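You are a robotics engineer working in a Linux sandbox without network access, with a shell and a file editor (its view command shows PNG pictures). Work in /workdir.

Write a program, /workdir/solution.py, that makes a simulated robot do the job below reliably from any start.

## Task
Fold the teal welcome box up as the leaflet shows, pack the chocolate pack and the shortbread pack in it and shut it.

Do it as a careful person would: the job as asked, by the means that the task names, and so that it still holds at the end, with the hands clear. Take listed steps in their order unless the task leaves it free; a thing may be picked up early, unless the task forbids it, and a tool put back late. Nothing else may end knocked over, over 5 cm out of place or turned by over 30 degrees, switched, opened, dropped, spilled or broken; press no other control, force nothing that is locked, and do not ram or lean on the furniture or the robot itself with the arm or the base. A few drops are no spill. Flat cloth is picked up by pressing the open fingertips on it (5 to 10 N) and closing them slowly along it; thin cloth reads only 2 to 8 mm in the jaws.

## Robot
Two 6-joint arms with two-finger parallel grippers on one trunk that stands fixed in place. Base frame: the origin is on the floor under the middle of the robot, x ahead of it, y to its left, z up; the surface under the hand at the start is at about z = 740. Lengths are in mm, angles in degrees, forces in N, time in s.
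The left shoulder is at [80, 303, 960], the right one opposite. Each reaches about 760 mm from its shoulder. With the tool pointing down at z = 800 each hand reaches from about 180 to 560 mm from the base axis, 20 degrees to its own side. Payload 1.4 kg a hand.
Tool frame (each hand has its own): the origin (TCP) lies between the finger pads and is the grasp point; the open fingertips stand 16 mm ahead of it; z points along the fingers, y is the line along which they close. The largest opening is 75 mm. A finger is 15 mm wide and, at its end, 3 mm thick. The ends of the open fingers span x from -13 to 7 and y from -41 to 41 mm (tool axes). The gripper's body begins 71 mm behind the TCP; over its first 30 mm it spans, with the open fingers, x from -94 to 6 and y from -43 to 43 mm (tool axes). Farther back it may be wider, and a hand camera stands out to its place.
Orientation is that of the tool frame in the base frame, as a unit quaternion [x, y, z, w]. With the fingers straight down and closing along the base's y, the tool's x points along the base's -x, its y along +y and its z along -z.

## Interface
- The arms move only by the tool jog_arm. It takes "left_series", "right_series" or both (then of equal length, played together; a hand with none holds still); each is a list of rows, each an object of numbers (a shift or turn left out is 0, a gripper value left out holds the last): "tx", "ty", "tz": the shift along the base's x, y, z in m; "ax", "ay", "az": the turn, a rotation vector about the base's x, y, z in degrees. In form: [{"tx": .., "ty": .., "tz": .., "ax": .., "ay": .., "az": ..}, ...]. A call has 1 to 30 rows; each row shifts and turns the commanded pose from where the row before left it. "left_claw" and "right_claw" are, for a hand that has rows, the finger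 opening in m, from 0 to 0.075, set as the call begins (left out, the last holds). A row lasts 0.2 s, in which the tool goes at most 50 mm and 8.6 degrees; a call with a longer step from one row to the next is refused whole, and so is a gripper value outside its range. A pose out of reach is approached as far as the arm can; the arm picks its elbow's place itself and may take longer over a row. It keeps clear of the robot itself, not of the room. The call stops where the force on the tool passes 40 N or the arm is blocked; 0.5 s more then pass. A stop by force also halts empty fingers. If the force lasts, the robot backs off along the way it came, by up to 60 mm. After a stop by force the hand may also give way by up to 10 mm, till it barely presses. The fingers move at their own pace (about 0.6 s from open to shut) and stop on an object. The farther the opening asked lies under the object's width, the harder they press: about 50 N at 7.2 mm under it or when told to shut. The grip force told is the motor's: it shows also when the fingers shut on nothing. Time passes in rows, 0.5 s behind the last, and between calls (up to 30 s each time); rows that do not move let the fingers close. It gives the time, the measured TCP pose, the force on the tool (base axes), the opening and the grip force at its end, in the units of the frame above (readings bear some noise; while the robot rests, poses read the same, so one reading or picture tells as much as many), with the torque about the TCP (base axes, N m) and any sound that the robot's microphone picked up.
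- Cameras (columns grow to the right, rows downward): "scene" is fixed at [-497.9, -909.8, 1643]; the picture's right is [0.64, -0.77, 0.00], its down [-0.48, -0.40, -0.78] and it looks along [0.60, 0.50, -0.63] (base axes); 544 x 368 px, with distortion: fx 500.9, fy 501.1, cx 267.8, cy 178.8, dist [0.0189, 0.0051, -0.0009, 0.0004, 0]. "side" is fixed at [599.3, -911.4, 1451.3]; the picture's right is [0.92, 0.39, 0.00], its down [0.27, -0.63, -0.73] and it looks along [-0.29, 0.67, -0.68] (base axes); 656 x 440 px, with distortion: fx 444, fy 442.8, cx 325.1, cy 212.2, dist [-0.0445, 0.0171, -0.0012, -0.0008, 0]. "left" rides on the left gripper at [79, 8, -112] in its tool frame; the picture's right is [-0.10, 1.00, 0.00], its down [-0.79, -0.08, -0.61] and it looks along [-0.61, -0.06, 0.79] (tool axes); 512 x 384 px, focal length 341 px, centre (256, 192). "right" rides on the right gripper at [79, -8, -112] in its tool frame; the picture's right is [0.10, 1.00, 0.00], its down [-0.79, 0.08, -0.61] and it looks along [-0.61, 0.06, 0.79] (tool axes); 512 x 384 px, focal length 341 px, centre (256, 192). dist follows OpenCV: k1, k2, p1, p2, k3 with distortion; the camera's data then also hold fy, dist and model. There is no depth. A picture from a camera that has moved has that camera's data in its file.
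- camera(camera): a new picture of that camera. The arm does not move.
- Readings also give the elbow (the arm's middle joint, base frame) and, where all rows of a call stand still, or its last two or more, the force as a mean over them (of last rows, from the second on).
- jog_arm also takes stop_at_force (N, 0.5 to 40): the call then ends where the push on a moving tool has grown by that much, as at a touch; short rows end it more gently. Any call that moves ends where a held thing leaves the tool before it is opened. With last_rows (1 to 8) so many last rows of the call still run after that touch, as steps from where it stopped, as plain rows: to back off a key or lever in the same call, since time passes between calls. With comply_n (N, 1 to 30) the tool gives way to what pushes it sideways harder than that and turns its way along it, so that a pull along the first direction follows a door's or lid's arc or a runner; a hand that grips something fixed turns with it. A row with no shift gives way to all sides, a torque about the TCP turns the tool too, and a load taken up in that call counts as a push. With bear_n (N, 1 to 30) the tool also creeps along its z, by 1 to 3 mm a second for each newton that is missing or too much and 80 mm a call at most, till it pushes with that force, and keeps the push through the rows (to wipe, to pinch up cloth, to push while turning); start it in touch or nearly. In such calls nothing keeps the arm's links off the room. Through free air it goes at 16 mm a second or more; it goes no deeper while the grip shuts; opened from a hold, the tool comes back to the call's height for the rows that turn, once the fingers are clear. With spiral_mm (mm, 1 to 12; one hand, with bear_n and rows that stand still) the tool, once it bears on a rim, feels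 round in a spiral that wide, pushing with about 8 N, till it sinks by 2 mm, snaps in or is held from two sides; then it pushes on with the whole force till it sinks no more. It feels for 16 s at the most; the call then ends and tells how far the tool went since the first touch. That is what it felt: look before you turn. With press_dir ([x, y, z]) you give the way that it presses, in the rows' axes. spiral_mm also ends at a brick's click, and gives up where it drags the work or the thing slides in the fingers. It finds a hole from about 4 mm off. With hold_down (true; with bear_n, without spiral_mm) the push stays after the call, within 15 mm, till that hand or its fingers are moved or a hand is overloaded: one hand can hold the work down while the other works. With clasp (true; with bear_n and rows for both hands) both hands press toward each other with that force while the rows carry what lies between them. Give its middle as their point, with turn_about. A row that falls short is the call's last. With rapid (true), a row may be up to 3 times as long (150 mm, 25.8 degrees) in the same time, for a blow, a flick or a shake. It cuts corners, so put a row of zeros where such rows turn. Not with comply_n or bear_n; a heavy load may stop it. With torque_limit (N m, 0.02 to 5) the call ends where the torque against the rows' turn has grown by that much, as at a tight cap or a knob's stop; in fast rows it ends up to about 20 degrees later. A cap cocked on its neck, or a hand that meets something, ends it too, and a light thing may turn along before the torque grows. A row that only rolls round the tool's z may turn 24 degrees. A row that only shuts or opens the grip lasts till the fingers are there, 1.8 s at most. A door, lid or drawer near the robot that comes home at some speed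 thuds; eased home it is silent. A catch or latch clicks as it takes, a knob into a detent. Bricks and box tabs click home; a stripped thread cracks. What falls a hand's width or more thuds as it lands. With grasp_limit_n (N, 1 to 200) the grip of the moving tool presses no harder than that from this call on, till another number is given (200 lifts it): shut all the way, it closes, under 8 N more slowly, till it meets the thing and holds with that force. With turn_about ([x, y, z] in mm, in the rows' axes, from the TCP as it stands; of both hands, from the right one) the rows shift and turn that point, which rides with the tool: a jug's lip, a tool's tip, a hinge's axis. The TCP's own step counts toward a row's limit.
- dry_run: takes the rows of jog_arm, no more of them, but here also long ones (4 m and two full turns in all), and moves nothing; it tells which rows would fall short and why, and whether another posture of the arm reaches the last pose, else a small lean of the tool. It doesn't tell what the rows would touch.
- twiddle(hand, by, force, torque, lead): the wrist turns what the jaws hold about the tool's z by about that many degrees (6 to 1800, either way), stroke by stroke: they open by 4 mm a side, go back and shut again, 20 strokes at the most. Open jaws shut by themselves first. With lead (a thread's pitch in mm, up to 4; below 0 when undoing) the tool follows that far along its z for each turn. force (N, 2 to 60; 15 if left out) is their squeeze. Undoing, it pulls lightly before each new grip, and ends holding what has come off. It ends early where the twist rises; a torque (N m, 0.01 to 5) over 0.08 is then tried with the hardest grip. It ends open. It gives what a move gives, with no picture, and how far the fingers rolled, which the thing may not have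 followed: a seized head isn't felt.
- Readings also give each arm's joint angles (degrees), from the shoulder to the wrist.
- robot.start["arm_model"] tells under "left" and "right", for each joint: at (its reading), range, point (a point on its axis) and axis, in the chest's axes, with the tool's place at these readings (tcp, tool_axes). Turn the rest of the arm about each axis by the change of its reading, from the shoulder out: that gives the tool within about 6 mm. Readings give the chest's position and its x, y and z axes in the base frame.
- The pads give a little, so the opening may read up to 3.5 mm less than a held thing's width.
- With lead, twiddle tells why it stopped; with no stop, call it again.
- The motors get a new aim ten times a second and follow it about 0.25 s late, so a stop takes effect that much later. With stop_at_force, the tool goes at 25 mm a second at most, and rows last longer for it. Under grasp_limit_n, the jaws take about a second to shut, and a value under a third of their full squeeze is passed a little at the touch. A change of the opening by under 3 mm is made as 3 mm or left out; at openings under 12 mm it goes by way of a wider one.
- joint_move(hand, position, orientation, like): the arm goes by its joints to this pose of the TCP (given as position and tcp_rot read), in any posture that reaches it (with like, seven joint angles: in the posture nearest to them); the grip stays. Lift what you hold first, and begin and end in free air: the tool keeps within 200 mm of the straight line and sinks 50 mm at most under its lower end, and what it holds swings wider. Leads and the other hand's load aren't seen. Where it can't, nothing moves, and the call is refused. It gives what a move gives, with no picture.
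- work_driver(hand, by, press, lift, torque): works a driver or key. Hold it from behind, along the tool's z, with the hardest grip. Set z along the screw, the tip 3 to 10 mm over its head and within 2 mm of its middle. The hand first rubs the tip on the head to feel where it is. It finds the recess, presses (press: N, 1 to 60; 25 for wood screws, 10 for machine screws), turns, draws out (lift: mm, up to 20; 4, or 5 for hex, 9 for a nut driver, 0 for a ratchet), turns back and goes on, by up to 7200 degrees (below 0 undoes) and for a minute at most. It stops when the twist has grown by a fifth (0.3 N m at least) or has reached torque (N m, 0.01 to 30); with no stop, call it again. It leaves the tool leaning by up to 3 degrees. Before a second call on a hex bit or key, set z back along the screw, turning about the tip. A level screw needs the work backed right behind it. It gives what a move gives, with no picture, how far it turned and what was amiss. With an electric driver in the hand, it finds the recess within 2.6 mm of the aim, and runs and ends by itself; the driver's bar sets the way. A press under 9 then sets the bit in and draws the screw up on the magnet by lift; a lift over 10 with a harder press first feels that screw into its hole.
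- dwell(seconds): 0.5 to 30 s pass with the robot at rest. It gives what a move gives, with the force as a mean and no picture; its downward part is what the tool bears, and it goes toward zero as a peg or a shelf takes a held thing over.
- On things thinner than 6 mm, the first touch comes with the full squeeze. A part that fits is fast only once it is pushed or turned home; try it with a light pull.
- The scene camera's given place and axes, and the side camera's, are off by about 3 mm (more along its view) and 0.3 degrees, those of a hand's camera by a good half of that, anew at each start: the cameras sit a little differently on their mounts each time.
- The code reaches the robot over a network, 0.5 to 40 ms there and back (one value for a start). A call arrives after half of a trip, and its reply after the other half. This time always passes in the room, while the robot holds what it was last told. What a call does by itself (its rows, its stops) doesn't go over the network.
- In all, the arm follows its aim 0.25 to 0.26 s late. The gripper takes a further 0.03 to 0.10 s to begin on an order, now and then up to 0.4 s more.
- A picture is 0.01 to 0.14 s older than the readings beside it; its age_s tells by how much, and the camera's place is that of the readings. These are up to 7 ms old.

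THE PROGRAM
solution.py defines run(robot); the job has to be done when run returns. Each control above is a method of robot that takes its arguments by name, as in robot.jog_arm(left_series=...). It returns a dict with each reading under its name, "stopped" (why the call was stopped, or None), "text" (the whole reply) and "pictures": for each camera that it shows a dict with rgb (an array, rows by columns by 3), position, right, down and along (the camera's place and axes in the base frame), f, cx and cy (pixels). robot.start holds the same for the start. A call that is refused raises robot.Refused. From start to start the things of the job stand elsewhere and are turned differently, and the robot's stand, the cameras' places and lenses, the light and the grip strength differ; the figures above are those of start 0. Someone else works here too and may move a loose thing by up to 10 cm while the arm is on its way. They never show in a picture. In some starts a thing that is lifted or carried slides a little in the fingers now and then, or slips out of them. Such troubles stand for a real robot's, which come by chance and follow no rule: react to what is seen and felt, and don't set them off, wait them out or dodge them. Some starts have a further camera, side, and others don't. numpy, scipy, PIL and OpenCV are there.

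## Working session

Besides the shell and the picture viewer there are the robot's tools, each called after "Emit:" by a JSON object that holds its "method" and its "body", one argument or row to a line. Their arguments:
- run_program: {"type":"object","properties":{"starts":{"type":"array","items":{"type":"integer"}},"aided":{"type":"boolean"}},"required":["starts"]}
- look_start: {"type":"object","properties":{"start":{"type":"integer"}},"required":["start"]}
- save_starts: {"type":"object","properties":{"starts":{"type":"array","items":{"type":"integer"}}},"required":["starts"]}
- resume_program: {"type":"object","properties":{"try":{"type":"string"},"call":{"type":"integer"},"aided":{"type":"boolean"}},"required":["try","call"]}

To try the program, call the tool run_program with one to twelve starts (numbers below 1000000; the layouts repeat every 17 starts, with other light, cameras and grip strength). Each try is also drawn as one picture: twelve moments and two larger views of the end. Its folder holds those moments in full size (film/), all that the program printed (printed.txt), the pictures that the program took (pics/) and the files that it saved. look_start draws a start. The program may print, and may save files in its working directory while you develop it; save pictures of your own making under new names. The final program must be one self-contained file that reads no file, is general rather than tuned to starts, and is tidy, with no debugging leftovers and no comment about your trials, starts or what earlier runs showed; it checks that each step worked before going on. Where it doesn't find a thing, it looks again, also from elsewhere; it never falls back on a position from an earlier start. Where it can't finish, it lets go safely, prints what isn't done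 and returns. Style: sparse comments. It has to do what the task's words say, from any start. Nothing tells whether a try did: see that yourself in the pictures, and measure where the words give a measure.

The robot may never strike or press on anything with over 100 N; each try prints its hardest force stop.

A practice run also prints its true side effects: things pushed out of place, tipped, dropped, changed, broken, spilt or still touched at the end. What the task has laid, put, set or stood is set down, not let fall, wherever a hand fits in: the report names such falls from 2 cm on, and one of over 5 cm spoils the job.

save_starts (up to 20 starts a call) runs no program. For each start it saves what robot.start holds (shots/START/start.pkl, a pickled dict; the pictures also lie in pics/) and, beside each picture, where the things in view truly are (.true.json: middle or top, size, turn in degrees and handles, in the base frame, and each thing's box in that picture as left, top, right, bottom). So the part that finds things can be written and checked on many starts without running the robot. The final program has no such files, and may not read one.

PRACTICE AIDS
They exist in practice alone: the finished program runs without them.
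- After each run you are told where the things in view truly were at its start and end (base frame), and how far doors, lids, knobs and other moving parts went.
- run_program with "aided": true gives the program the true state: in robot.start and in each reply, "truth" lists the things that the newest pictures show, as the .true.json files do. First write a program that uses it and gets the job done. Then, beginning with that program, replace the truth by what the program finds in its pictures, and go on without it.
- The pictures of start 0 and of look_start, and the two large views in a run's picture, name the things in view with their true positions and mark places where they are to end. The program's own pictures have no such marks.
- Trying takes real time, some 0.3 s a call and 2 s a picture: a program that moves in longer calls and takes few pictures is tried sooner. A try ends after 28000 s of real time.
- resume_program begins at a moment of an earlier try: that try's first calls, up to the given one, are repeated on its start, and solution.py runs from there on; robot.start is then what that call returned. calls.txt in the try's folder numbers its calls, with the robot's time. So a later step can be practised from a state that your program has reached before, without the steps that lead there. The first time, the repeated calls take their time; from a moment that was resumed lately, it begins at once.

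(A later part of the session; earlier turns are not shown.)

```bash
cd /workdir/runs; sed 's/T [0-9]*,-*[0-9]* y-*[0-9]* /T /' 032_start10/log.txt | cut -c1-140 | grep -v '^look' | sed -n 1,75p; echo; sed 's/T [0-9]*,-*[0-9]* y-*[0-9]* /T /' 029_start10/log.txt | cut -c1-140 | grep -v '^look' | head -60
```

```text
37 drag  ('right', 106, 60, -10) T 
41  short tip [ 16.7 112.4   1.1] w 75.0 [-5.6 -1.6  0. ] 0.5 T 
42  short tip [ 20.1 114.6   1.2] w 75.0 [-2.1  0.5  0. ] 0.4 T 
46 side-  ('right', 1, -12, 35, 44) 0.92 8 T 
51 stand in [-9.1 -1.8] out [56.8 -2.2] w 62.9 g 0.0 T 
53 level in [-7.9 -1.4] out [57.7 -4.8] w 62.7 g 0.0 -3.1 T 
63 nip in [ 5.5 -2.5] out [50.3 -3.8] w 41.8 g 6.8 [0.0, 0.4, 0.8, 1.0, 13.9, 1.7, 12.0, 6.8] T 
64  roll 11  40.3 0.1 T 
65  roll 22  40.0 0.1 T 
66  roll 33  39.8 0.0 T 
67  roll 44  39.8 0.1 T 
71 side-  ('right', 1, -12, 35, 44) 1 8 T 
78 stand in [-7.6 -1.9] out [58.1 -2.1] w 62.7 g 0.0 T 
82 level in [-5.8  0. ] out [59.6 -4. ] w 62.5 g 0.1 -5.0 T 
88 nip in [ 5.8 -2. ] out [53.  -4.4] w 44.2 g 6.1 [0.1, 1.2, 3.4, 4.0, 6.1] T 
89  roll 10  44.2 5.9 T side-=14
90  roll 21  42.9 0.0 T side-=0
91  roll 33  42.7 0.1 T 
92  roll 44  42.7 0.0 T 
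96 side-  ('right', 1, -12, 35, 44) 1 8 T 
101 stand in [-10.2  -1.3] out [56.4 -1.8] w 63.6 g 0.0 T 
104 level in [-8.5  0.3] out [57.4 -4.2] w 63.1 g 0.0 -4.5 T 
108 nip in [ 4.2 -1.9] out [52.4 -4.3] w 45.3 g 5.8 [0.0, 1.7, 6.0, 5.8] T 
109  roll 10  45.3 5.7 T side-=14
110  roll 22  45.1 3.6 T side-=25
111  roll 33  44.4 19.4 T side-=36
112  roll 44  42.9 10.3 T side-=46
117 side-  ('right', 1, -30, 0, 80, 142) 1 T 
121 down tip [-112.4   -3.1    7.7] w 59.6 [-116.     2.8   20.9] [-114.8    4.9   21.4] 17.8 T 
   ! 124 jog_arm stopped in row 1 (right hand): the held thing left the tool; the commanded pose is now the measured one
   ! 126 jog_arm stopped in row 1 (right hand): the held thing left the tool; the commanded pose is now the measured one
131 shut tip [-95.5  -4.   33. ] w 5.9 34/2 25/5 18/5 14/9 10/15 7/17 6/13 6/12 T side-=65
132 bend 142 tip [-62.2  -7.6  23.2] w 2.2 T side-=140 fear-=-6 bear-=-6
133 held  T fear-=-10 bear-=-10
134 bend 89 tip [-96.5  -8.8  38.2] w 2.0 T z743 t1 side-=90 fear-=-1 bear-=-1
135 open tip [-93.5  -6.9  37.8] w 29.9 T side-=83
== checkpoint side- call 139 t 222.2
139 wing-  ('right', 1, 12, 240, 44) 1 8 T 
144 stand in [-10.3  -1.7] out [47.3 -2.1] w 54.6 g 0.0 T 
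147 level in [-9.3 -0.1] out [47.6 -4.1] w 54.1 g 0.1 -3.9 T 
151 nip in [ 1.2 -1.7] out [41.2 -3.6] w 37.0 g 6.8 [0.0, 0.1, 6.2, 6.8] T 
152  roll 11  35.6 0.0 T 
153  roll 22  35.4 0.0 T 
154  roll 33  35.2 0.0 T 
155  roll 44  35.2 0.1 T 
161 wing-  ('right', 1, 12, 240, 44) 1 8 T 
166 stand in [-10.9  -1.3] out [47.1 -2. ] w 55.0 g 0.1 T 
169 level in [-9.6  0.4] out [47.8 -3.8] w 54.6 g 0.1 -3.9 T 
182 nip in [ 3.5 -1.7] out [41.3 -3.2] w 34.8 g 6.1 [0.1, 9.0, 1.6, 1.6, 13.4, 2.7, 10.3, 2.8, 6.1] T 
183  roll 11  33.4 0.1 T 
184  roll 22  33.2 0.0 T 
185  roll 33  33.0 0.1 T 
186  roll 44  33.2 0.0 T 
192 wing-  ('right', 1, 12, 240, 44) 1 8 T 
197 stand in [-10.9  -1.4] out [47.1 -1.8] w 55.0 g 0.0 T 
200 level in [-10.6  -0.4] out [47.1 -4.1] w 54.8 g 0.0 -3.7 T 
204 nip in [ 2.4 -2. ] out [42.6 -3.6] w 37.2 g 6.4 [0.1, 2.2, 6.8, 6.4] T 
205  roll 11  37.2 6.4 T wing-=14
206  roll 22  35.4 0.1 T wing-=0
207  roll 33  35.2 0.0 T 
208  roll 44  35.2 0.1 T 
214 wing-  ('right', 1, 12, 240, 44) 1 8 T 
219 stand in [-10.6  -1.2] out [47.4 -1.5] w 55.0 g 0.1 T 
222 level in [-10.3  -0.2] out [47.3 -4.1] w 54.8 g 0.0 -4.1 T 
228 nip in [ 1.6 -1.5] out [40.9 -3.3] w 36.3 g 5.2 [3.6, 2.2, 3.9, 4.3, 5.2] T 
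229  roll 11  35.0 0.0 T 
230  roll 22  34.5 0.1 T 
231  roll 33  34.5 0.1 T 
232  roll 44  34.5 0.0 T 
238 wing-  ('right', 1, 12, 240, 44) 1 8 T 
243 stand in [-10.9  -1.1] out [47.1 -1.6] w 55.0 g 0.1 T 
246 level in [-10.5  -0.3] out [47.  -4.1] w 54.6 g 0.1 -3.7 T 
252 nip in [ 2.  -1.4] out [41.3 -3. ] w 36.3 g 5.8 [4.2, 2.5, 4.0, 3.9, 5.8] T 
253  roll 11  35.0 0.0 T 
254  roll 22  34.8 0.1 T 

37 side-  ('right', 1, -12, 35, 35) 0.18 6 T 
43 stand in [-7.4 -1.9] out [56.5 -1.9] w 60.9 g 0.0 T 
47 level in [-5.9 -0.6] out [57.6 -4.7] w 60.7 g 0.0 -4.6 T 
48 nip 52 in [ 2.4 -2.4] out [57.9 -4.8] w 52.6 g 0.0 T 
49 nip 49 in [ 2.9 -2.4] out [55.6 -4.8] w 49.7 g 0.7 T 
50 nip 46 in [ 3.  -2.2] out [52.2 -4.6] w 46.2 g 1.7 T 
51 nip 43 in [ 2.9 -2.5] out [50.8 -4.6] w 44.9 g 9.6 T 
52  roll 4 in [ 1.9 -2. ] out [49.6  2.2] w 44.9 g 10.3 T side-=8
53  roll 14 in [ 1.1 -2.2] out [47.3 10.3] w 44.9 g 9.3 T side-=18
54  roll 25 in [-0.7 -2.7] out [42.2 18.1] w 44.7 g 9.3 T side-=29
55  roll 35 in [-2.7 -4.2] out [35.9 23.8] w 44.7 g 9.0 T side-=39
56  held in [-1.9 -3.5] out [36.5 24.8] w 44.7 g 9.0 T side-=40
57  held in [-1.6 -3.4] out [36.7 25. ] w 44.7 g 9.6 T side-=40
58  held in [-1.6 -3.2] out [36.7 25.3] w 44.7 g 9.2 T side-=40
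63 end  T side-=18
64 wing-  ('right', 1, 12, 222, 35) 0.54 6 T side-=18
78 stand in [-6.6 -1.6] out [49.2 -1.7] w 52.8 g 0.1 T side-=18
82 level in [-5.6  0.2] out [50.  -4.4] w 52.8 g 0.0 -5.0 T side-=18
83 nip 44 in [ 3.  -2.1] out [49.5 -4.8] w 43.6 g 0.1 T side-=18
84 nip 41 in [ 3.9 -2.2] out [47.3 -4.5] w 40.5 g 0.0 T side-=18
85 nip 38 in [ 4.  -2.2] out [44.4 -4.3] w 37.4 g 0.0 T side-=18
86 nip 35 in [ 4.4 -2.4] out [41.5 -4.3] w 34.1 g 0.0 T side-=18
87 nip 31 in [ 4.2 -2.5] out [40.6 -4.2] w 33.4 g 12.5 T side-=18
88  roll 4 in [ 3.4 -1.4] out [39.6  2.2] w 33.4 g 12.4 T side-=18 wing-=8
89  roll 14 in [ 4.  -1.8] out [36.5  7.2] w 30.8 g 0.1 T side-=18
90  roll 25 in [ 1.7 -2.5] out [31.9 12.2] w 30.6 g 0.1 T side-=18
91  roll 35 in [-0.9 -4. ] out [26.3 15.4] w 30.4 g 0.0 T side-=18
92  held in [-0.5 -3.7] out [26.4 15.9] w 30.4 g 0.0 T side-=18
93  held in [-0.6 -3.7] out [26.4 15.9] w 30.4 g 0.0 T side-=18
94  held in [-0.6 -3.6] out [26.4 16. ] w 30.4 g 0.2 T side-=18
99 end  T side-=18
100 flap  ('right', 1, -12, 0, 35) 1 6 T side-=18
106 stand in [-5.9 -0.9] out [49.9 -0.8] w 52.8 g 0.2 T side-=18
111 level in [-4.7  1.1] out [50.6 -3.2] w 52.4 g 0.0 -6.5 T side-=18
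112 nip 44 in [ 4.3 -0.9] out [50.3 -3.7] w 43.1 g 0.0 T side-=18
113 nip 41 in [ 5.7 -1.5] out [48.9 -3.9] w 40.3 g 0.8 T side-=18
114 nip 38 in [ 6.3 -1.4] out [46.6 -3.7] w 37.4 g 1.3 T side-=18
115 nip 35 in [ 7.  -1.2] out [45.3 -3.4] w 35.4 g 6.0 T side-=18
116  roll 4 in [ 6.1 -0.7] out [44.1  3.6] w 35.2 g 5.8 T side-=18 flap=10
117  roll 14 in [ 5.3 -0.1] out [42.  10.5] w 35.2 g 5.2 T side-=18 flap=19
118  roll 25 in [ 3.7 -0. ] out [37.9 17. ] w 35.2 g 4.9 T side-=18 flap=29
119  roll 35 in [ 3.2 -0.3] out [33.9 22.5] w 35.2 g 4.6 T side-=18 flap=39
120  held in [ 3.3 -0.2] out [34.  22.6] w 35.2 g 4.6 T side-=18 flap=39
121  held in [ 3.3 -0.2] out [33.9 22.7] w 35.2 g 4.5 T side-=18 flap=39
122  held in [ 3.3 -0.2] out [33.9 22.7] w 35.2 g 4.4 T side-=18 flap=39
127 end  T side-=18 flap=18
129 inner  ('left', -1, 25, 0, 35) 1 6 T side-=18 flap=18
135 stand in [-7.8 -3.3] out [55.3 -3.6] w 60.1 g 0.7 T side-=18 flap=18
141 level in [-3.8 -3.6] out [58.7 -8. ] w 59.6 g 0.0 -6.6 T side-=18 flap=18
142 nip 51 in [ 0.7 -3. ] out [55.  -6.5] w 51.5 g 0.0 T side-=18 flap=18
143 nip 48 in [ 3.1 -3.2] out [54.6 -6.5] w 48.6 g 1.1 T side-=18 flap=18
144 nip 45 in [ 4.2 -3.2] out [52.  -6.4] w 44.9 g 1.4 T side-=18 flap=18
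145 nip 42 in [ 4.8 -3.5] out [50.6 -6.4] w 42.9 g 6.8 T side-=18 flap=18
146  roll 4 in [ 4.7 -3.3] out [50.3  1.8] w 42.9 g 6.7 T side-=18 top=1 inner=9 flap=18
147  roll 14 in [ 3.8 -2.8] out [48.   9.7] w 42.9 g 5.7 T side-=18 top=6 inner=14 flap=18
148  roll 25 in [ 3.8 -2.7] out [45.  17.6] w 42.9 g 5.0 T side-=18 top=7 inner=22 flap=18
149  roll 35 in [ 3.9 -2.4] out [40.9 24.9] w 42.9 g 6.0 T side-=18 top=7 inner=32 flap=18
150  held in [ 3.8 -2.2] out [40.6 25.2] w 42.9 g 5.3 T side-=18 top=7 inner=33 flap=18
151  held in [ 4.  -2.3] out [40.8 25.1] w 42.9 g 5.7 T side-=18 top=7 inner=33 flap=18
152  held in [ 3.8 -2.2] out [40.6 25.3] w 42.9 g 6.1 T side-=18 top=7 inner=33 flap=18
```

```bash
cd /workdir/dev; cat x2.py x3.py | cut -c1-200; ls /workdir/runs
```

```text
def run(robot):
    J = load(Cell, robot, '/workdir/runs/006_start10/ck_cal.pkl'); robot = J.robot
    h = 'left'; A = J.arms[h]
    R = leaning(-30, 20, 150)
    p = J.spot(0, 0, 60)
    J.travel(h, p, R, 0)
    q0 = A.aim.copy()
    rec = []
    def put(q, tag, rest=0):
        J.play({h: [q]}, rest=rest)
        r = robot.trace[-1][3]
        rec.append((tag, q.copy(), A.q.copy(), A.force.copy(), np.array(r[h + '_torque']), robot.t))
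    for grp in ([0, 2, 4], [1, 3, 5]):
        m = np.zeros(6); m[grp] = 1
        a = 0
        for d, n in ((.3, 12), (-.3, 24), (.3, 16), (0, 3), (.1, 8), (0, 2), (-1.5, 4), (0, 2), (1.5, 4), (0, 2)):
            for _ in range(n):
                a += d
                put(q0 + m * a * RAD, 'free')
    J.sync(A)
    for R in (leaning(-30, 0, 150), leaning(-30, 35, 150), leaning(-30, 35, 90)):
        p = J.spot(0, 0, 18)
        J.travel(h, p + [0, 0, 15], R, 0)
        for z in list(range(12, -40, -4)) + list(range(-40, 13, 8)):
            put(A.solve(p + [0, 0, z], R)[0], 'press')
            if np.linalg.norm(A.force) > 30: break
        J.sync(A); J.go(h, p + [0, 0, 25], R)
    _pk.dump(rec, open('rec.pkl', 'wb')); finish(J)
def tipoff(R, side, w):
    ys = [side * w / 2] if side else [-3, 3]
    c = np.array([(x, y, 16) for x in (-5, 6) for y in ys])
    return c[(c @ R.T)[:, 2].argmin()]
def boot(robot):
    robot = Spy(robot); J = Cell(robot); robot.job = J; B = J.belief
    J.fixtures = np.array([(555 + .72 * z, y, 740 + z) for y in range(-400, 40, 15) for z in range(0, 270, 10)])
    pic = robot.start['pictures']['scene']
    B.place[:] = find_blank([B.view('scene', pic)])[0]; B.update('scene', pic)
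    J.park('right')
    for h in ('left', 'right'):
        for k in range(6): J.survey(h)
        J.park(h)
        log(np.degrees(J.arms[h].trail).round(2).T.tolist())
    J.look('scene')
    save(J, 'cal')
    return J
def run(robot):
    J = boot(robot); robot = J.robot
    L, Rr = J.arms['left'], J.arms['right']
    def tip(A, o): p, R2 = A.pose(); return J.in_box(p + R2 @ o)
    R = leaning(-40, 30, 140); oh = tipoff(R, 0, 0); p = J.spot(55, 10, 2.7) - R @ oh
    J.travel('left', p + [0, 0, 30], R, 0)
    J.go('left', p + [0, 0, 6], R, 10); log(tip(L, oh), J.settle('left', p + [0, 0, 6], R, point=oh), tip(L, oh))
    for f in (3, 12):
        J.go('left', p, R, 10, force=-UP * f); log('hold', f, tip(L, oh), L.force)
    out = J.way(-1, 0); up = UP
    R = frame(-UP - .1 * out + np.tan(30 * RAD) * np.array([0, 1, 0]), -out); o = tipoff(R, -1, 75)
    def pose(r, z): return J.spot(-91.5 - r, 25, z) - R @ o, R
    J.travel('right', *pose(53, 30), 75); J.go('right', *pose(53, 6), 10); log(tip(Rr, o)); log('settle', J.settle('right', *pose(53, 6), .7, point=o), tip(Rr, o))
    J.go('right', *pose(53, 0), 3, force=-2 * up); log('down', tip(Rr, o), Rr.force)
    save(J, 'down')
    for f in (2.5, 5):
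        J.go('right', *pose(49, 0), 3, force=-1 * up - f * out); log('in', tip(Rr, o), Rr.force, np.degrees(Rr.behind), robot.tell())
    for a in (2, 4, 7, 10, 15, 20, 25, 35, 45, 55, 65):
        c, s = np.cos(a * RAD), np.sin(a * RAD)
        J.go('right', *pose(49 * c, 49 * s), 5, force=-5 * (c * out + s * up) * (1 if a < 30 else .3)); log(a, tip(Rr, o), Rr.force, np.degrees(Rr.behind), robot.tell())
    for r in (0, -10, -20, -30, -38):
        J.go('right', *pose(r, 30), 6); log('push', r, tip(Rr, o), Rr.force, np.degrees(Rr.behind), robot.tell())
        J.go('right', *pose(42, 30), 10); log('  back', tip(Rr, o), robot.tell())
    robot.dwell(seconds=20); log(robot.tell())
    J.go('right', *pose(42, 100), 20); J.snap('right'); J.snap('side'); J.snap('scene'); log(robot.tell())
    save(J, 'end'); finish(J)
002_start3
003_start10
004_start10
005_start10
006_start10
007_start10
008_start10
009_start10
010_start10
011_start10
012_start10
013_start10
014_start10
015_start10
016_start10
017_start10
018_start10
019_start10
020_start10
021_start10
022_start10
023_start10
024_start10
025_start10
026_start10
027_start10
028_start10
029_start10
030_start10
031_start10
032_start10
```

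```bash
cd /workdir/runs; for d in 009* 010* 011* 012*; do echo == $d; cut -c1-150 $d/log.txt | head -24; done
```

```text
== 009_start10
over in [-70.3   0.2   8.4] out [-145.3    0.9    6.7] w 75.0 0.0 [ 0.9 -0.5  3.1] [-0.   1.9  0.3 -0.8 -1.1  0.6] T 354,-43,741 y177 t0 
down in [-64.9   5.5   1.7] out [-139.7    6.5   -1.5] w 74.8 0.0 [-6.1 -2.6  7.9] [-0.5  3.3 -0.6 -1.   1.6 -1.5] T 353,-44,742 y177 t0 
down in [-66.    6.3   0.7] out [-140.7    6.8   -2.1] w 74.8 0.0 [ 2.5  1.9 14.3] [-0.4  5.   1.6  2.3 -1.8 -1.1] T 353,-44,742 y177 t0 
== checkpoint down call 33 t 73.8
pinch in [-69.8   6.6  -0.1] out [-138.8    7.    -2.5] w 69.1 3.8 [-1.  -0.4 14.5] [-0.3  5.   1.5  2.6 -1.9 -0.9] T 352,-44,741 y177 t0 
3 in [-76.8   6.1   2. ] out [-129.4    7.     2.7] w 52.6 0.1 [ 4.4 -0.4  6.8] [ 0.5  1.6  1.7  0.9 -2.2  0.3] T 351,-44,741 y177 t0 
6 in [-80.6   6.4   2.4] out [-108.4    6.8    4.2] w 27.9 0.0 [7.1 2.1 6.3] [ 0.5  1.5  1.9  1.3 -1.9  0.4] T 355,-44,741 y177 t0 
9 in [-84.3   6.7   2.6] out [-84.3   6.7   2.6] w 0.0 44.2 [6.  1.7 4.1] [ 0.5  1.2  2.3  1.9 -1.3  0.9] T 359,-44,741 y176 t0 
12 in [-83.3   6.5   2.8] out [-83.3   6.5   2.8] w 0.0 44.5 [9.2 3.6 2.9] [0.9 0.9 2.4 4.8 0.1 1.9] T 359,-44,741 y176 t0 
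16 in [-80.    6.9   2.7] out [-80.    6.9   2.7] w 0.0 44.5 [8.6 1.4 3.7] [0.8 0.9 2.6 4.7 0.2 1.9] T 356,-44,741 y176 t0 
20 in [-78.2   6.7   2.4] out [-78.2   6.7   2.4] w 0.0 44.3 [7.2 2.5 2.9] [0.9 0.9 2.9 4.7 0.1 2. ] T 354,-45,741 y176 t0 
25 in [-75.3   7.4   2.5] out [-75.3   7.4   2.5] w 0.0 44.5 [6.5 2.3 2.8] [0.9 1.2 2.3 5.6 0.2 0.4] T 352,-45,741 y177 t0 
30 in [-73.7   8.1   2.4] out [-73.7   8.1   2.4] w 0.0 44.7 [6.6 2.3 2.5] [0.9 1.3 2.2 6.  0.4 0.6] T 350,-45,741 y177 t0 
open in [-71.9   7.6   2.8] out [-81.9   7.7   8.4] w 11.4 0.0 [6.8 2.3 3.5] [0.9 1.5 2.2 6.7 1.1 0.8] T 348,-45,741 y177 t0 
wait in [-71.9   7.6   2.8] out [-81.9   7.7   8.4] w 11.4 0.1 [6.8 2.3 3.5] [0.9 1.5 2.2 6.7 1.1 0.8] T 347,-45,741 y177 t0 
up in [-73.3  -1.5  62.1] out [-85.2  -1.6  64. ] w 12.1 0.0 [-8.8 -3.5  0.2] [-0.1  1.6 -1.2  1.8  1.  -0.3] T 347,-45,742 y177 t0 
== checkpoint end call 47 t 104.4
== 010_start10
2.0853351931121153
over in [-70.2   0.8   6.8] out [-145.2    1.3    4.5] w 75.0 0.0 [-2.6  0.9  4.2] [-0.4  1.9 -0.1 -0.2  1.6 -1.2] T 354,-43,741 y177 t0 
touch in [-68.7  -0.2   2.4] out [-143.7    0.1   -0.1] w 75.0 0.0 [-0.6  0.8  5. ] [-0.3  2.   0.4 -1.3  1.  -0.9] T 354,-43,741 y177 t0 
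press in [-68.8  -0.2   1.4] out [-143.8   -0.    -1.1] w 75.0 0.1 [-9.1 -3.   8.5] [-0.3  3.4  0.4  1.4 -1.  -1.6] T 354,-43,741 y177 t0 
press in [-68.8   0.6  -0.3] out [-143.5    0.6   -2.7] w 74.8 0.1 [-8.  -2.8 15.1] [-0.4  5.3  1.6  1.5 -3.1 -2.2] T 354,-44,741 y177 t0 
== checkpoint down call 38 t 78.5
pinch in [-73.1   0.8  -0.1] out [-141.     0.6   -2.2] w 68.0 6.6 [-5.7 -2.1 14.6] [-0.3  5.2  1.9  1.2 -3.2 -1.9] T 354,-44,741 y177 t0 
3 in [-72.2   0.8  -0.3] out [-140.2    0.7   -0.4] w 68.0 6.3 [ 7.1  0.9 17.1] [ 0.7  4.3  3.8 -0.9 -6.2  0. ] T 354,-44,741 y177 t0 side-=2
6 in [-72.8   0.6  -0.2] out [-140.4    0.4    3.8] w 67.8 5.2 [ 6.4  0.8 18.2] [ 0.6  4.4  3.8  0.1 -5.5  0.3] T 354,-44,741 y177 t0 side-=7
9 in [-72.8   0.5  -0.1] out [-139.9    0.4    7.4] w 67.5 4.5 [ 6.7  0.9 16.4] [ 0.6  4.6  3.6  1.2 -5.1  0.3] T 354,-44,741 y177 t0 side-=11
12 in [-74.8   0.9   0. ] out [-137.4    0.9   10.5] w 63.4 0.0 [ 4.3  1.  17.2] [ 0.6  4.6  3.6  2.1 -4.4  0.3] T 353,-44,741 y177 t0 
16 in [-74.5   0.9   0.2] out [-136.2    1.1   14.8] w 63.4 0.1 [ 3.3  1.  19.1] [ 0.6  4.7  3.6  3.3 -3.8  0.5] T 353,-44,741 y177 t0 
20 in [-74.9   1.1   0.2] out [-131.2    1.4   17.6] w 59.0 0.1 [ 2.3  0.6 19.5] [ 0.4  4.6  3.8  4.  -2.8 -0.4] T 354,-44,741 y177 t0 
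25 in [-75.    1.2   0.3] out [-125.4    1.4   21.2] w 54.6 0.1 [ 2.2  0.1 19.3] [ 0.2  4.8  3.6  5.7 -1.5 -0.7] T 354,-44,741 y177 t0 
30 in [-74.9   1.6   0.2] out [-119.2    1.6   23.3] w 49.9 0.0 [ 1.4  0.9 18.3] [ 0.2  4.8  3.6  7.  -0.8 -0.2] T 355,-44,741 y177 t0 
open in [-74.5   2.1  -0.1] out [-130.5    2.2   31.3] w 64.2 0.1 [ 1.2  1.5 16.9] [0.1 4.9 3.4 8.1 0.3 0.2] T 355,-44,741 y177 t0 
wait in [-74.5   2.1  -0.1] out [-130.5    2.2   31.3] w 64.2 0.0 [ 1.2  1.5 16.9] [0.1 4.9 3.4 8.1 0.3 0.2] T 355,-44,741 y177 t0 
up in [-71.7  -2.2  60.4] out [-135.8   -2.    70.6] w 64.9 0.1 [-7.6 -2.5  1. ] [-0.4  1.7 -1.6  2.2  1.3 -0.3] T 352,-45,742 y177 t0 
== checkpoint end call 52 t 101.7
== 011_start10
pinch in [-72.5   1.1  -0.2] out [-141.4    0.9   -2.4] w 68.9 6.1 [-5.9 -2.1 14.8] T 354,-44,741 y177 t0 
2 in [-71.9   0.8  -0.6] out [-140.8    0.7   -1.9] w 68.9 6.1 [ 6.7  0.6 17.9] T 354,-44,741 y177 t0 
 close in [-74.4   0.9  -0.5] out [-140.4    1.1   -1.2] w 66.0 5.9 [ 5.6 -0.4 17. ] T 354,-44,741 y177 t0 side-=2
6 in [-74.7   0.7  -0.2] out [-140.4    0.8    3.6] w 65.8 4.9 [ 6.6  0.6 16.8] T 354,-44,741 y177 t0 side-=7
 close in [-77.5   1.1  -0.1] out [-139.9    1.2    4. ] w 62.5 4.6 [ 4.5 -0.1 16.9] T 353,-44,741 y177 t0 side-=8
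10 in [-76.9   0.9  -0.2] out [-138.9    1.3    7.7] w 62.5 3.9 [ 4.2  0.  17.8] T 353,-44,741 y177 t0 side-=12
 close in [-79.8   1.    0.1] out [-137.6    1.7    7.7] w 58.3 0.1 [ 4.5  0.2 18.9] T 353,-44,741 y177 t0 
14 in [-79.7   1.2  -0.2] out [-136.6    1.6   11.4] w 58.1 0.1 [ 2.9  0.5 18.8] T 353,-44,741 y177 t0 
 close in [-80.    1.4  -0. ] out [-133.9    1.8   10.9] w 55.0 0.0 [ 3.2  0.2 17.2] T 353,-44,741 y177 t0 
18 in [-79.4   1.3   0.1] out [-132.2    1.8   14.8] w 54.8 0.0 [ 3.2  0.1 18. ] T 353,-44,741 y177 t0 
 close in [-80.5   1.7   0.1] out [-130.1    2.3   13.9] w 51.5 0.0 [ 2.6  0.  17.8] T 353,-44,741 y177 t0 
22 in [-79.6   1.5  -0.1] out [-128.2    2.2   16.8] w 51.5 0.0 [ 1.6  0.4 18.3] T 353,-44,741 y177 t0 
 close in [-80.5   1.4   0.2] out [-125.8    1.9   16.1] w 48.0 0.0 [ 2.1  0.8 19. ] T 354,-44,741 y177 t0 
26 in [-79.8   1.6  -0.2] out [-123.7    1.9   19. ] w 48.0 0.0 [ 0.6  0.4 18.7] T 354,-44,741 y177 t0 
 close in [-79.9   1.6  -0.2] out [-123.8    1.9   19.1] w 48.0 0.0 [ 1.1  0.2 18.9] T 354,-44,741 y177 t0 
30 in [-79.1   1.8  -0.2] out [-121.2    2.2   22.2] w 47.7 0.1 [ 0.4 -0.4 18.5] T 354,-44,741 y177 t0 
 close in [-80.1   2.    0.1] out [-117.3    2.1   19.9] w 42.2 0.1 [ 0.8  0.7 15.1] T 355,-44,741 y176 t0 
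35 in [-79.6   3.1  -0.7] out [-114.7    3.1   22.4] w 42.0 0.1 [ 0.9  0.4 17.4] T 355,-44,741 y176 t0 
 close in [-80.4   3.4  -0.3] out [-112.5    3.3   20.9] w 38.5 0.3 [ 1.4  0.3 14.5] T 356,-44,741 y176 t0 
40 in [-79.2   3.3  -1.3] out [-109.5    3.3   22.4] w 38.5 0.0 [ 2.9 -0.2 15. ] T 356,-44,741 y176 t0 
 close in [-79.3   3.2  -1.3] out [-109.6    3.3   22.5] w 38.5 0.1 [ 1.3  1.1 14.4] T 356,-44,741 y176 t0 
== checkpoint held call 61 t 99.4
open in [-77.9   3.6  -2. ] out [-133.     5.    47.3] w 73.9 0.2 [ 0.7 -0.9 16.9] T 356,-44,741 y176 t0 
wait in [-77.9   3.6  -2. ] out [-133.     5.    47.3] w 73.9 0.1 [ 0.7 -0.9 16.9] T 356,-44,741 y176 t0 
== 012_start10
pinch in [-72.5   1.1  -0.2] out [-141.4    0.9   -2.4] w 68.9 6.2 [-5.9 -2.1 14.8] [-0.4  5.1  2.   1.1 -3.  -2. ] T 354,-44,741 y177 t0 
0 in [-69.    2.4  -3.1] out [-137.4    2.1   -6.2] w 68.4 3.8 [-3.1 -2.6 24.9] [ 0.9  7.8  4.4  6.1 -4.7 -0.3] T 354,-44,741 y177 t0 
2 in [-67.3   2.7  -4.1] out [-135.7    2.2   -5.2] w 68.4 3.2 [10.3 -0.2 25.8] [ 1.4  7.4  6.7  4.9 -5.2  0.7] T 354,-44,741 y177 t0 side-=2
 close in [-67.2   2.6  -4.1] out [-135.4    2.2   -4.9] w 68.2 17.7 [ 9.8  0.6 26.3] [ 1.4  7.7  6.2  5.4 -5.1  0.6] T 354,-44,741 y177 t0 side-=3
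6 in [-66.5   3.1  -3.8] out [-134.2    2.7    0.5] w 67.8 16.1 [10.8  0.  26.3] [ 1.4  7.8  6.1  7.8 -4.   1.1] T 354,-44,741 y177 t0 side-=9
10 in [-65.9   2.9  -4.1] out [-132.7    2.4    4.6] w 67.3 13.0 [ 9.7  0.7 25.9] [ 1.5  7.7  6.3  9.7 -3.1  1.7] T 354,-44,741 y177 t0 side-=15
14 in [-65.2   3.1  -4.2] out [-130.8    2.5    8.8] w 66.9 10.6 [ 9.4  1.4 25.4] [ 1.4  7.4  7.  10.7 -1.8  2.1] T 354,-44,741 y177 t0 side-=20
 close in [-67.7   3.4  -4.3] out [-127.6    3.2    7.9] w 61.2 0.1 [10.   1.2 24.9] [ 1.4  7.6  6.4 11.5 -1.5  1.8] T 352,-44,741 y177 t0 side-=4
== checkpoint held call 48 t 87.6
   ! 49 jog_arm stops so far: 1 | stopped in row 3 (right hand): the arm was blocked (hand on something outside); the commanded pose is now the measur
open in [-74.5  -0.1   3.1] out [-147.     0.6   21.5] w 74.8 0.0 [-0.6 -1.8  4.3] [ 1.6  8.4  6.8 13.1 -0.5  1.8] T 352,-44,741 y177 t0 side-=4
   ! 50 dwell stops so far: 1
wait in [-74.5  -0.1   3.1] out [-147.     0.6   21.5] w 74.8 0.0 [-0.6 -1.8  4.3] [ 1.6  8.4  6.8 13.1 -0.5  1.8] T 352,-44,741 y177 t0 side-=4
   ! 51 joint_move stops so far: 1
   ! 52 jog_arm stops so far: 1
up in [-72.5   0.4  60.8] out [-138.7    0.9   96. ] w 75.0 0.0 [ 7.3  4.2 -1.4] [ 0.6 -1.7  1.3 -1.8 -1.4 -0.9] T 351,-44,741 y177 t0 side-=4
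== checkpoint end call 52 t 102.1
```

```bash
cd /workdir/runs; for d in 007* 008* 013* 014*; do echo == $d; grep -v '^look' $d/log.txt | cut -c1-130 | head -36; done
```

```text
== 007_start10
== 008_start10
[[0.48, 1.48, 0.88, 0.97, 1.13, 0.91], [0.0, 0.45, 0.01, 0.05, 0.0, -0.0], [0.06, -0.4, 0.05, 0.06, -0.06, -0.08], [0.0, -0.34, -0
[[0.39, 1.39, 0.91, 1.24, 1.25, 0.85], [0.0, 0.36, 0.01, 0.0, 0.0, 0.0], [0.05, -0.14, -0.01, -0.29, -0.03, 0.07], [0.0, -0.1, 0.0
== checkpoint cal call 28 t 63.7
[54.8  7.9  9.9] 2.312389390482991 [55.5 10.3  6.5]
hold 3 [58.   9.4  1.9] [-0.1  0.7  5.1]
   ! 37 jog_arm left hand out of reach, approached as far as the arm can: row 1 (row 1: the arm would meet the robot's body; short
hold 12 [58.8  9.3  1.7] [ 0.5 -1.7  7.2]
[-146.2   24.     8.3]
settle 0.61430496241844 [-144.8   24.9    5.5]
down [-141.9   27.8   -0.8] [-4.5 -2.1  6.2]
== checkpoint down call 41 t 84.4
in [-140.7   27.4    0.2] [11.1  2.3 -1.5] [ 0.9 -0.9  1.2  1.9  1.9  1. ] T 354,-43,741 y177 t0 
in [-138.5   27.5   -0.8] [ 9.9 -0.2  5.2] [1.3 2.4 2.  6.8 3.1 1.6] T 354,-43,741 y177 t0 
2 [-138.2   27.9   -0.5] [ 3.4 -1.1 -4.2] [ 1.3 -1.2 -0.1  7.   3.3  1.7] T 354,-43,741 y177 t0 
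4 [-138.2   27.9   -0.4] [ 2.9 -1.3 -3.7] [ 1.3 -1.3 -0.1  7.2  2.3  1.7] T 354,-43,741 y177 t0 
7 [-138.8   27.9    0.7] [ 2.4 -1.4 -4.7] [ 1.3 -1.6  0.3  7.2  0.8  1.7] T 354,-43,741 y177 t0 side-=1
10 [-138.7   28.1    0.9] [ 7.2  0.4 -6.1] [ 1.3 -1.8  0.8  7.5  0.9  1.7] T 354,-44,741 y177 t0 side-=1
15 [-138.3   28.6    2.5] [13.9  2.3 -5. ] [ 1.3 -2.1  2.2  7.5  0.8  1.8] T 354,-44,741 y177 t0 side-=3
20 [-137.2   30.1    4.5] [14.   1.7 -4.7] [ 1.3 -2.   1.7  8.   0.9  1.8] T 353,-44,741 y176 t0 side-=5
25 [-136.8   30.9    5.8] [14.8  3.1 -6.1] [ 1.4 -2.4  2.   8.   1.   1.8] T 353,-45,741 y176 t0 side-=7
35 [-121.6   35.3   15.6] [ 9.4  1.8 -3.5] [ 0.4 -2.  -0.2  2.2  0.1  0.7] T 353,-45,741 y176 t0 
45 [-120.8   31.3   23.8] [10.1  2.2 -3.8] [ 0.4 -2.4  0.8  0.9 -0.1  0.6] T 353,-45,741 y176 t0 
55 [-113.6   31.9   29.2] [11.8  2.1 -2.6] [ 0.5 -2.2  0.5 -0.5 -0.3  0.9] T 353,-45,741 y176 t0 
65 [-106.8   32.7   35.3] [10.9  2.4 -1.3] [ 0.6 -2.   0.7 -1.1 -0.5  0.8] T 353,-45,741 y176 t0 
push 0 [-93.7  28.4  28. ] [ 9.9  1.6 -2.5] [ 0.6 -2.   1.  -1.5 -0.7  0.9] T 353,-45,741 y176 t0 
  back [-131.3   23.7   30. ] T 353,-45,741 y176 t0 
push -10 [-97.4  28.2  31.7] [12.1  1.3 -2.3] [ 1.  -1.7  1.   0.7  0.1  0.9] T 353,-45,741 y176 t0 
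  back [-133.9   23.3   30.1] T 353,-45,741 y176 t0 
push -20 [-100.    29.9   34.4] [13.4  0.4 -3.1] [ 1.6 -1.9  1.7  2.   1.1  1. ] T 353,-45,741 y176 t0 
  back [-131.2   23.9   32.4] T 353,-45,741 y176 t0 
push -30 [-101.5   29.9   39.2] [13.7 -0.1 -3.6] [ 2.  -1.7  2.   3.5  2.1  0.8] T 353,-45,741 y176 t0 
  back [-131.6   23.9   31.6] T 353,-45,741 y176 t0 
push -38 [-103.2   29.4   41.4] [15.8 -1.1 -3. ] [ 2.3 -1.8  2.1  5.3  2.8  0.8] T 353,-45,741 y176 t0 
  back [-133.2   23.2   32.8] T 353,-45,741 y176 t0 
T 353,-45,741 y176 t0 
T 353,-45,741 y176 t0 
== 013_start10
lean in [-64.8   1.6  -2.4] out [-139.6    2.1   -5.1] w 74.8 0.2 [ 9.7  0.6 19.4] T 354,-44,741 y177 t0 
pinch in [-70.6   1.2  -1.8] out [-138.4    2.    -3.3] w 67.8 12.4 [ 3.2 -1.  18.4] T 355,-44,741 y177 t0 side-=2
20 in [-68.8   2.5  -2.7] out [-129.8    2.8   15.9] w 63.8 10.9 [ 6.5  0.3 19.3] T 355,-44,741 y177 t0 side-=28
   ! 42 jog_arm stops so far: 1 | stopped in row 5 (right hand): the arm was blocked (hand on something outside); the commanded po
36 in [-78.1   1.3   5.1] out [-110.3    1.    27. ] w 38.9 0.0 [ 0.  -0.7  0.9] T 352,-45,741 y177 t0 side-=16
   ! 43 joint_move stops so far: 1
   ! 44 jog_arm stops so far: 1
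ease in [-78.6   9.1   3.3] out [-84.2   9.    6.9] w 6.6 0.1 [ 1.5 -0.3  5.3] T 352,-45,741 y177 t0 side-=16
   ! 45 jog_arm stops so far: 1
open in [-81.    6.2   2.8] out [-145.8    7.4   40.1] w 74.8 0.0 [-4.7 -2.   7.3] T 352,-42,741 y177 t0 side-=16
   ! 46 jog_arm stops so far: 1
back in [-76.8  -0.8   7. ] out [-151.7   -0.9    9.5] w 75.0 0.0 [-11.1  -3.5   2.5] T 353,-40,741 y177 t0 side-=16
== checkpoint regrip call 48 t 94.5
   ! 49 jog_arm stops so far: 1
   ! 50 jog_arm stops so far: 1
press in [-76.4  -0.4  -0.4] out [-151.2   -0.7    1.6] w 74.8 0.1 [-6.5 -0.9 15.2] T 353,-40,741 y177 t0 side-=16
   ! 51 jog_arm stops so far: 1
pinch in [-78.8  -0.1  -0.5] out [-140.    -0.7   -0.1] w 61.2 9.0 [-3.1 -0.2 16. ] T 354,-41,741 y177 t0 side-=16
   ! 52 jog_arm stops so far: 1
8 in [-78.   -0.7  -0.3] out [-138.5   -1.3    5.4] w 60.7 6.5 [ 5.6  1.7 17.8] T 354,-41,741 y177 t0 side-=22
   ! 53 jog_arm stops so far: 1
14 in [-81.2  -0.4  -0.3] out [-135.4   -0.6   11.2] w 55.4 8.7 [ 3.6  1.  18.3] T 353,-41,741 y177 t0 side-=30
   ! 54 jog_arm stops so far: 1
20 in [-79.6   0.2  -0.9] out [-132.     0.    15.3] w 54.8 5.3 [ 3.   0.7 19.3] T 353,-41,741 y177 t0 side-=37
   ! 55 jog_arm stops so far: 1
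ease in [-88.4   0.    2.7] out [-130.1    0.1   16.8] w 44.0 8.6 [ 1.6 -1.   9.3] T 347,-42,741 y177 t0 side-=24
   ! 56 jog_arm stops so far: 1
open in [-87.3  -2.1   2.3] out [-159.7   -1.8   21.1] w 74.8 0.1 [-7.  -3.   6.4] T 347,-42,741 y177 t0 side-=16
   ! 57 jog_arm stops so far: 1
back in [-85.1  -1.4   6.6] out [-160.    -1.     8.7] w 75.0 0.0 [-11.6  -3.3   2.2] T 347,-42,741 y177 t0 side-=16
   ! 58 jog_arm stops so far: 1
press in [-83.   -0.2   1.8] out [-158.    -0.3    2.9] w 75.0 0.5 [0.1 1.6 8.5] T 347,-42,741 y177 t0 side-=16
   ! 59 jog_arm stops so far: 1
w40 in [-91.1  -0.7   2.7] out [-132.9   -0.9    3.9] w 41.8 9.7 [ 8.3  1.5 10.5] T 348,-41,741 y177 t0 side-=20
   ! 60 jog_arm stops so far: 1
w30 in [-99.3  -2.3   7.3] out [-130.5   -2.1    9. ] w 31.2 9.3 [ 7.8  0.2 12.8] T 348,-41,741 y177 t0 side-=27
== 014_start10
hold 8 [ 32.7 -36.6  -0.7] [-3.8  2.8 12.9]
hold 18 [ 37.8 -37.8  -3.3] [-2.1  1.  21.4]
at [-130.5   24.3   38.2] [ 0.3 -0.2  3.2] [ 0.1  1.6  0.8 -1.2  1.  -0.9] T 340,-27,741 y178 t0 side-=59
== checkpoint ready call 92 t 200.9
fold 90 [-97.   26.7  36.9] [11.2  3.7 -2.8] [ 0.9 -1.6  1.   1.7 -0.3  1.5] T 340,-27,741 y178 t0 side-=90
  free [-123.9   24.1   31.7] [-11.1  -3.3   2.5] [-0.2  1.4 -1.1  0.9  1.  -0.9] T 340,-27,741 y178 t0 side-=58
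fold 115 [-78.   24.2  35.4] [ 9.3  2.1 -1.7] [ 0.9 -0.9  1.8  4.   0.   1.5] T 340,-27,741 y178 t0 side-=112
  free [-118.4   23.7   33.3] [-10.8  -1.9   2.2] [-0.5  2.2 -2.   1.2  1.1 -1.4] T 340,-27,741 y178 t0 side-=45
fold 115 [-44.1  39.9  18.8] [ 8.5  2.2 -4. ] [ 0.6 -1.8  0.1 -0.7 -0.6  1.3] T 340,-27,741 y178 t0 side-=48
wait [-44.1  39.9  18.8] [ 8.5  2.2 -4. ] [ 0.6 -1.8  0.1 -0.7 -0.6  1.3] T 340,-27,741 y178 t0 side-=48
  free [-118.4   23.    32.1] [-10.6  -3.5   2. ] [-0.6  1.9 -1.9  1.3  1.  -1.3] T 340,-27,741 y178 t0 side-=44
fold 130 [-24.8  43.5   7.8] [3.9 0.6 1.8] [ 0.4  0.4  0.3 -0.9 -1.1  0.7] T 340,-27,741 y178 t0 side-=48
  free [-118.    24.    31.2] [-10.1  -2.4   2.4] [-0.5  2.  -2.2  1.4  0.9 -1. ] T 340,-27,741 y178 t0 side-=44
fold 145 [-19.2  47.3   2.9] [ 6.3 -0.4  5.9] [ 0.8  0.6  1.4 -2.2 -1.5  0.5] T 340,-27,741 y178 t0 side-=48
  free [-119.2   23.7   30.4] [-9.9 -2.6  1.2] [-0.4  1.6 -1.8  1.3  0.7 -1.2] T 340,-27,741 y178 t0 side-=42
fold 160 [-20.8  47.5   1.9] [ 4.3 -0.8 12.3] [ 1.   2.2  1.3 -2.3 -2.1  0.5] T 340,-27,741 y178 t0 side-=48
  free [-119.    24.3   31. ] [-9.8 -3.   2.4] [-0.4  1.8 -2.   1.3  0.8 -0.9] T 340,-27,741 y178 t0 side-=43
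fold 175 [-24.2  48.    0.8] [ 2.6 -4.2 17.6] [ 1.   3.8  2.  -4.2 -3.1  0.3] T 340,-27,741 y178 t0 side-=48
  free [-120.3   23.8   32.1] [-10.6  -2.1   1.6] [-0.4  1.7 -1.5  0.9  0.9 -0.9] T 340,-27,741 y178 t0 side-=43
== checkpoint end call 109 t 255.4
```

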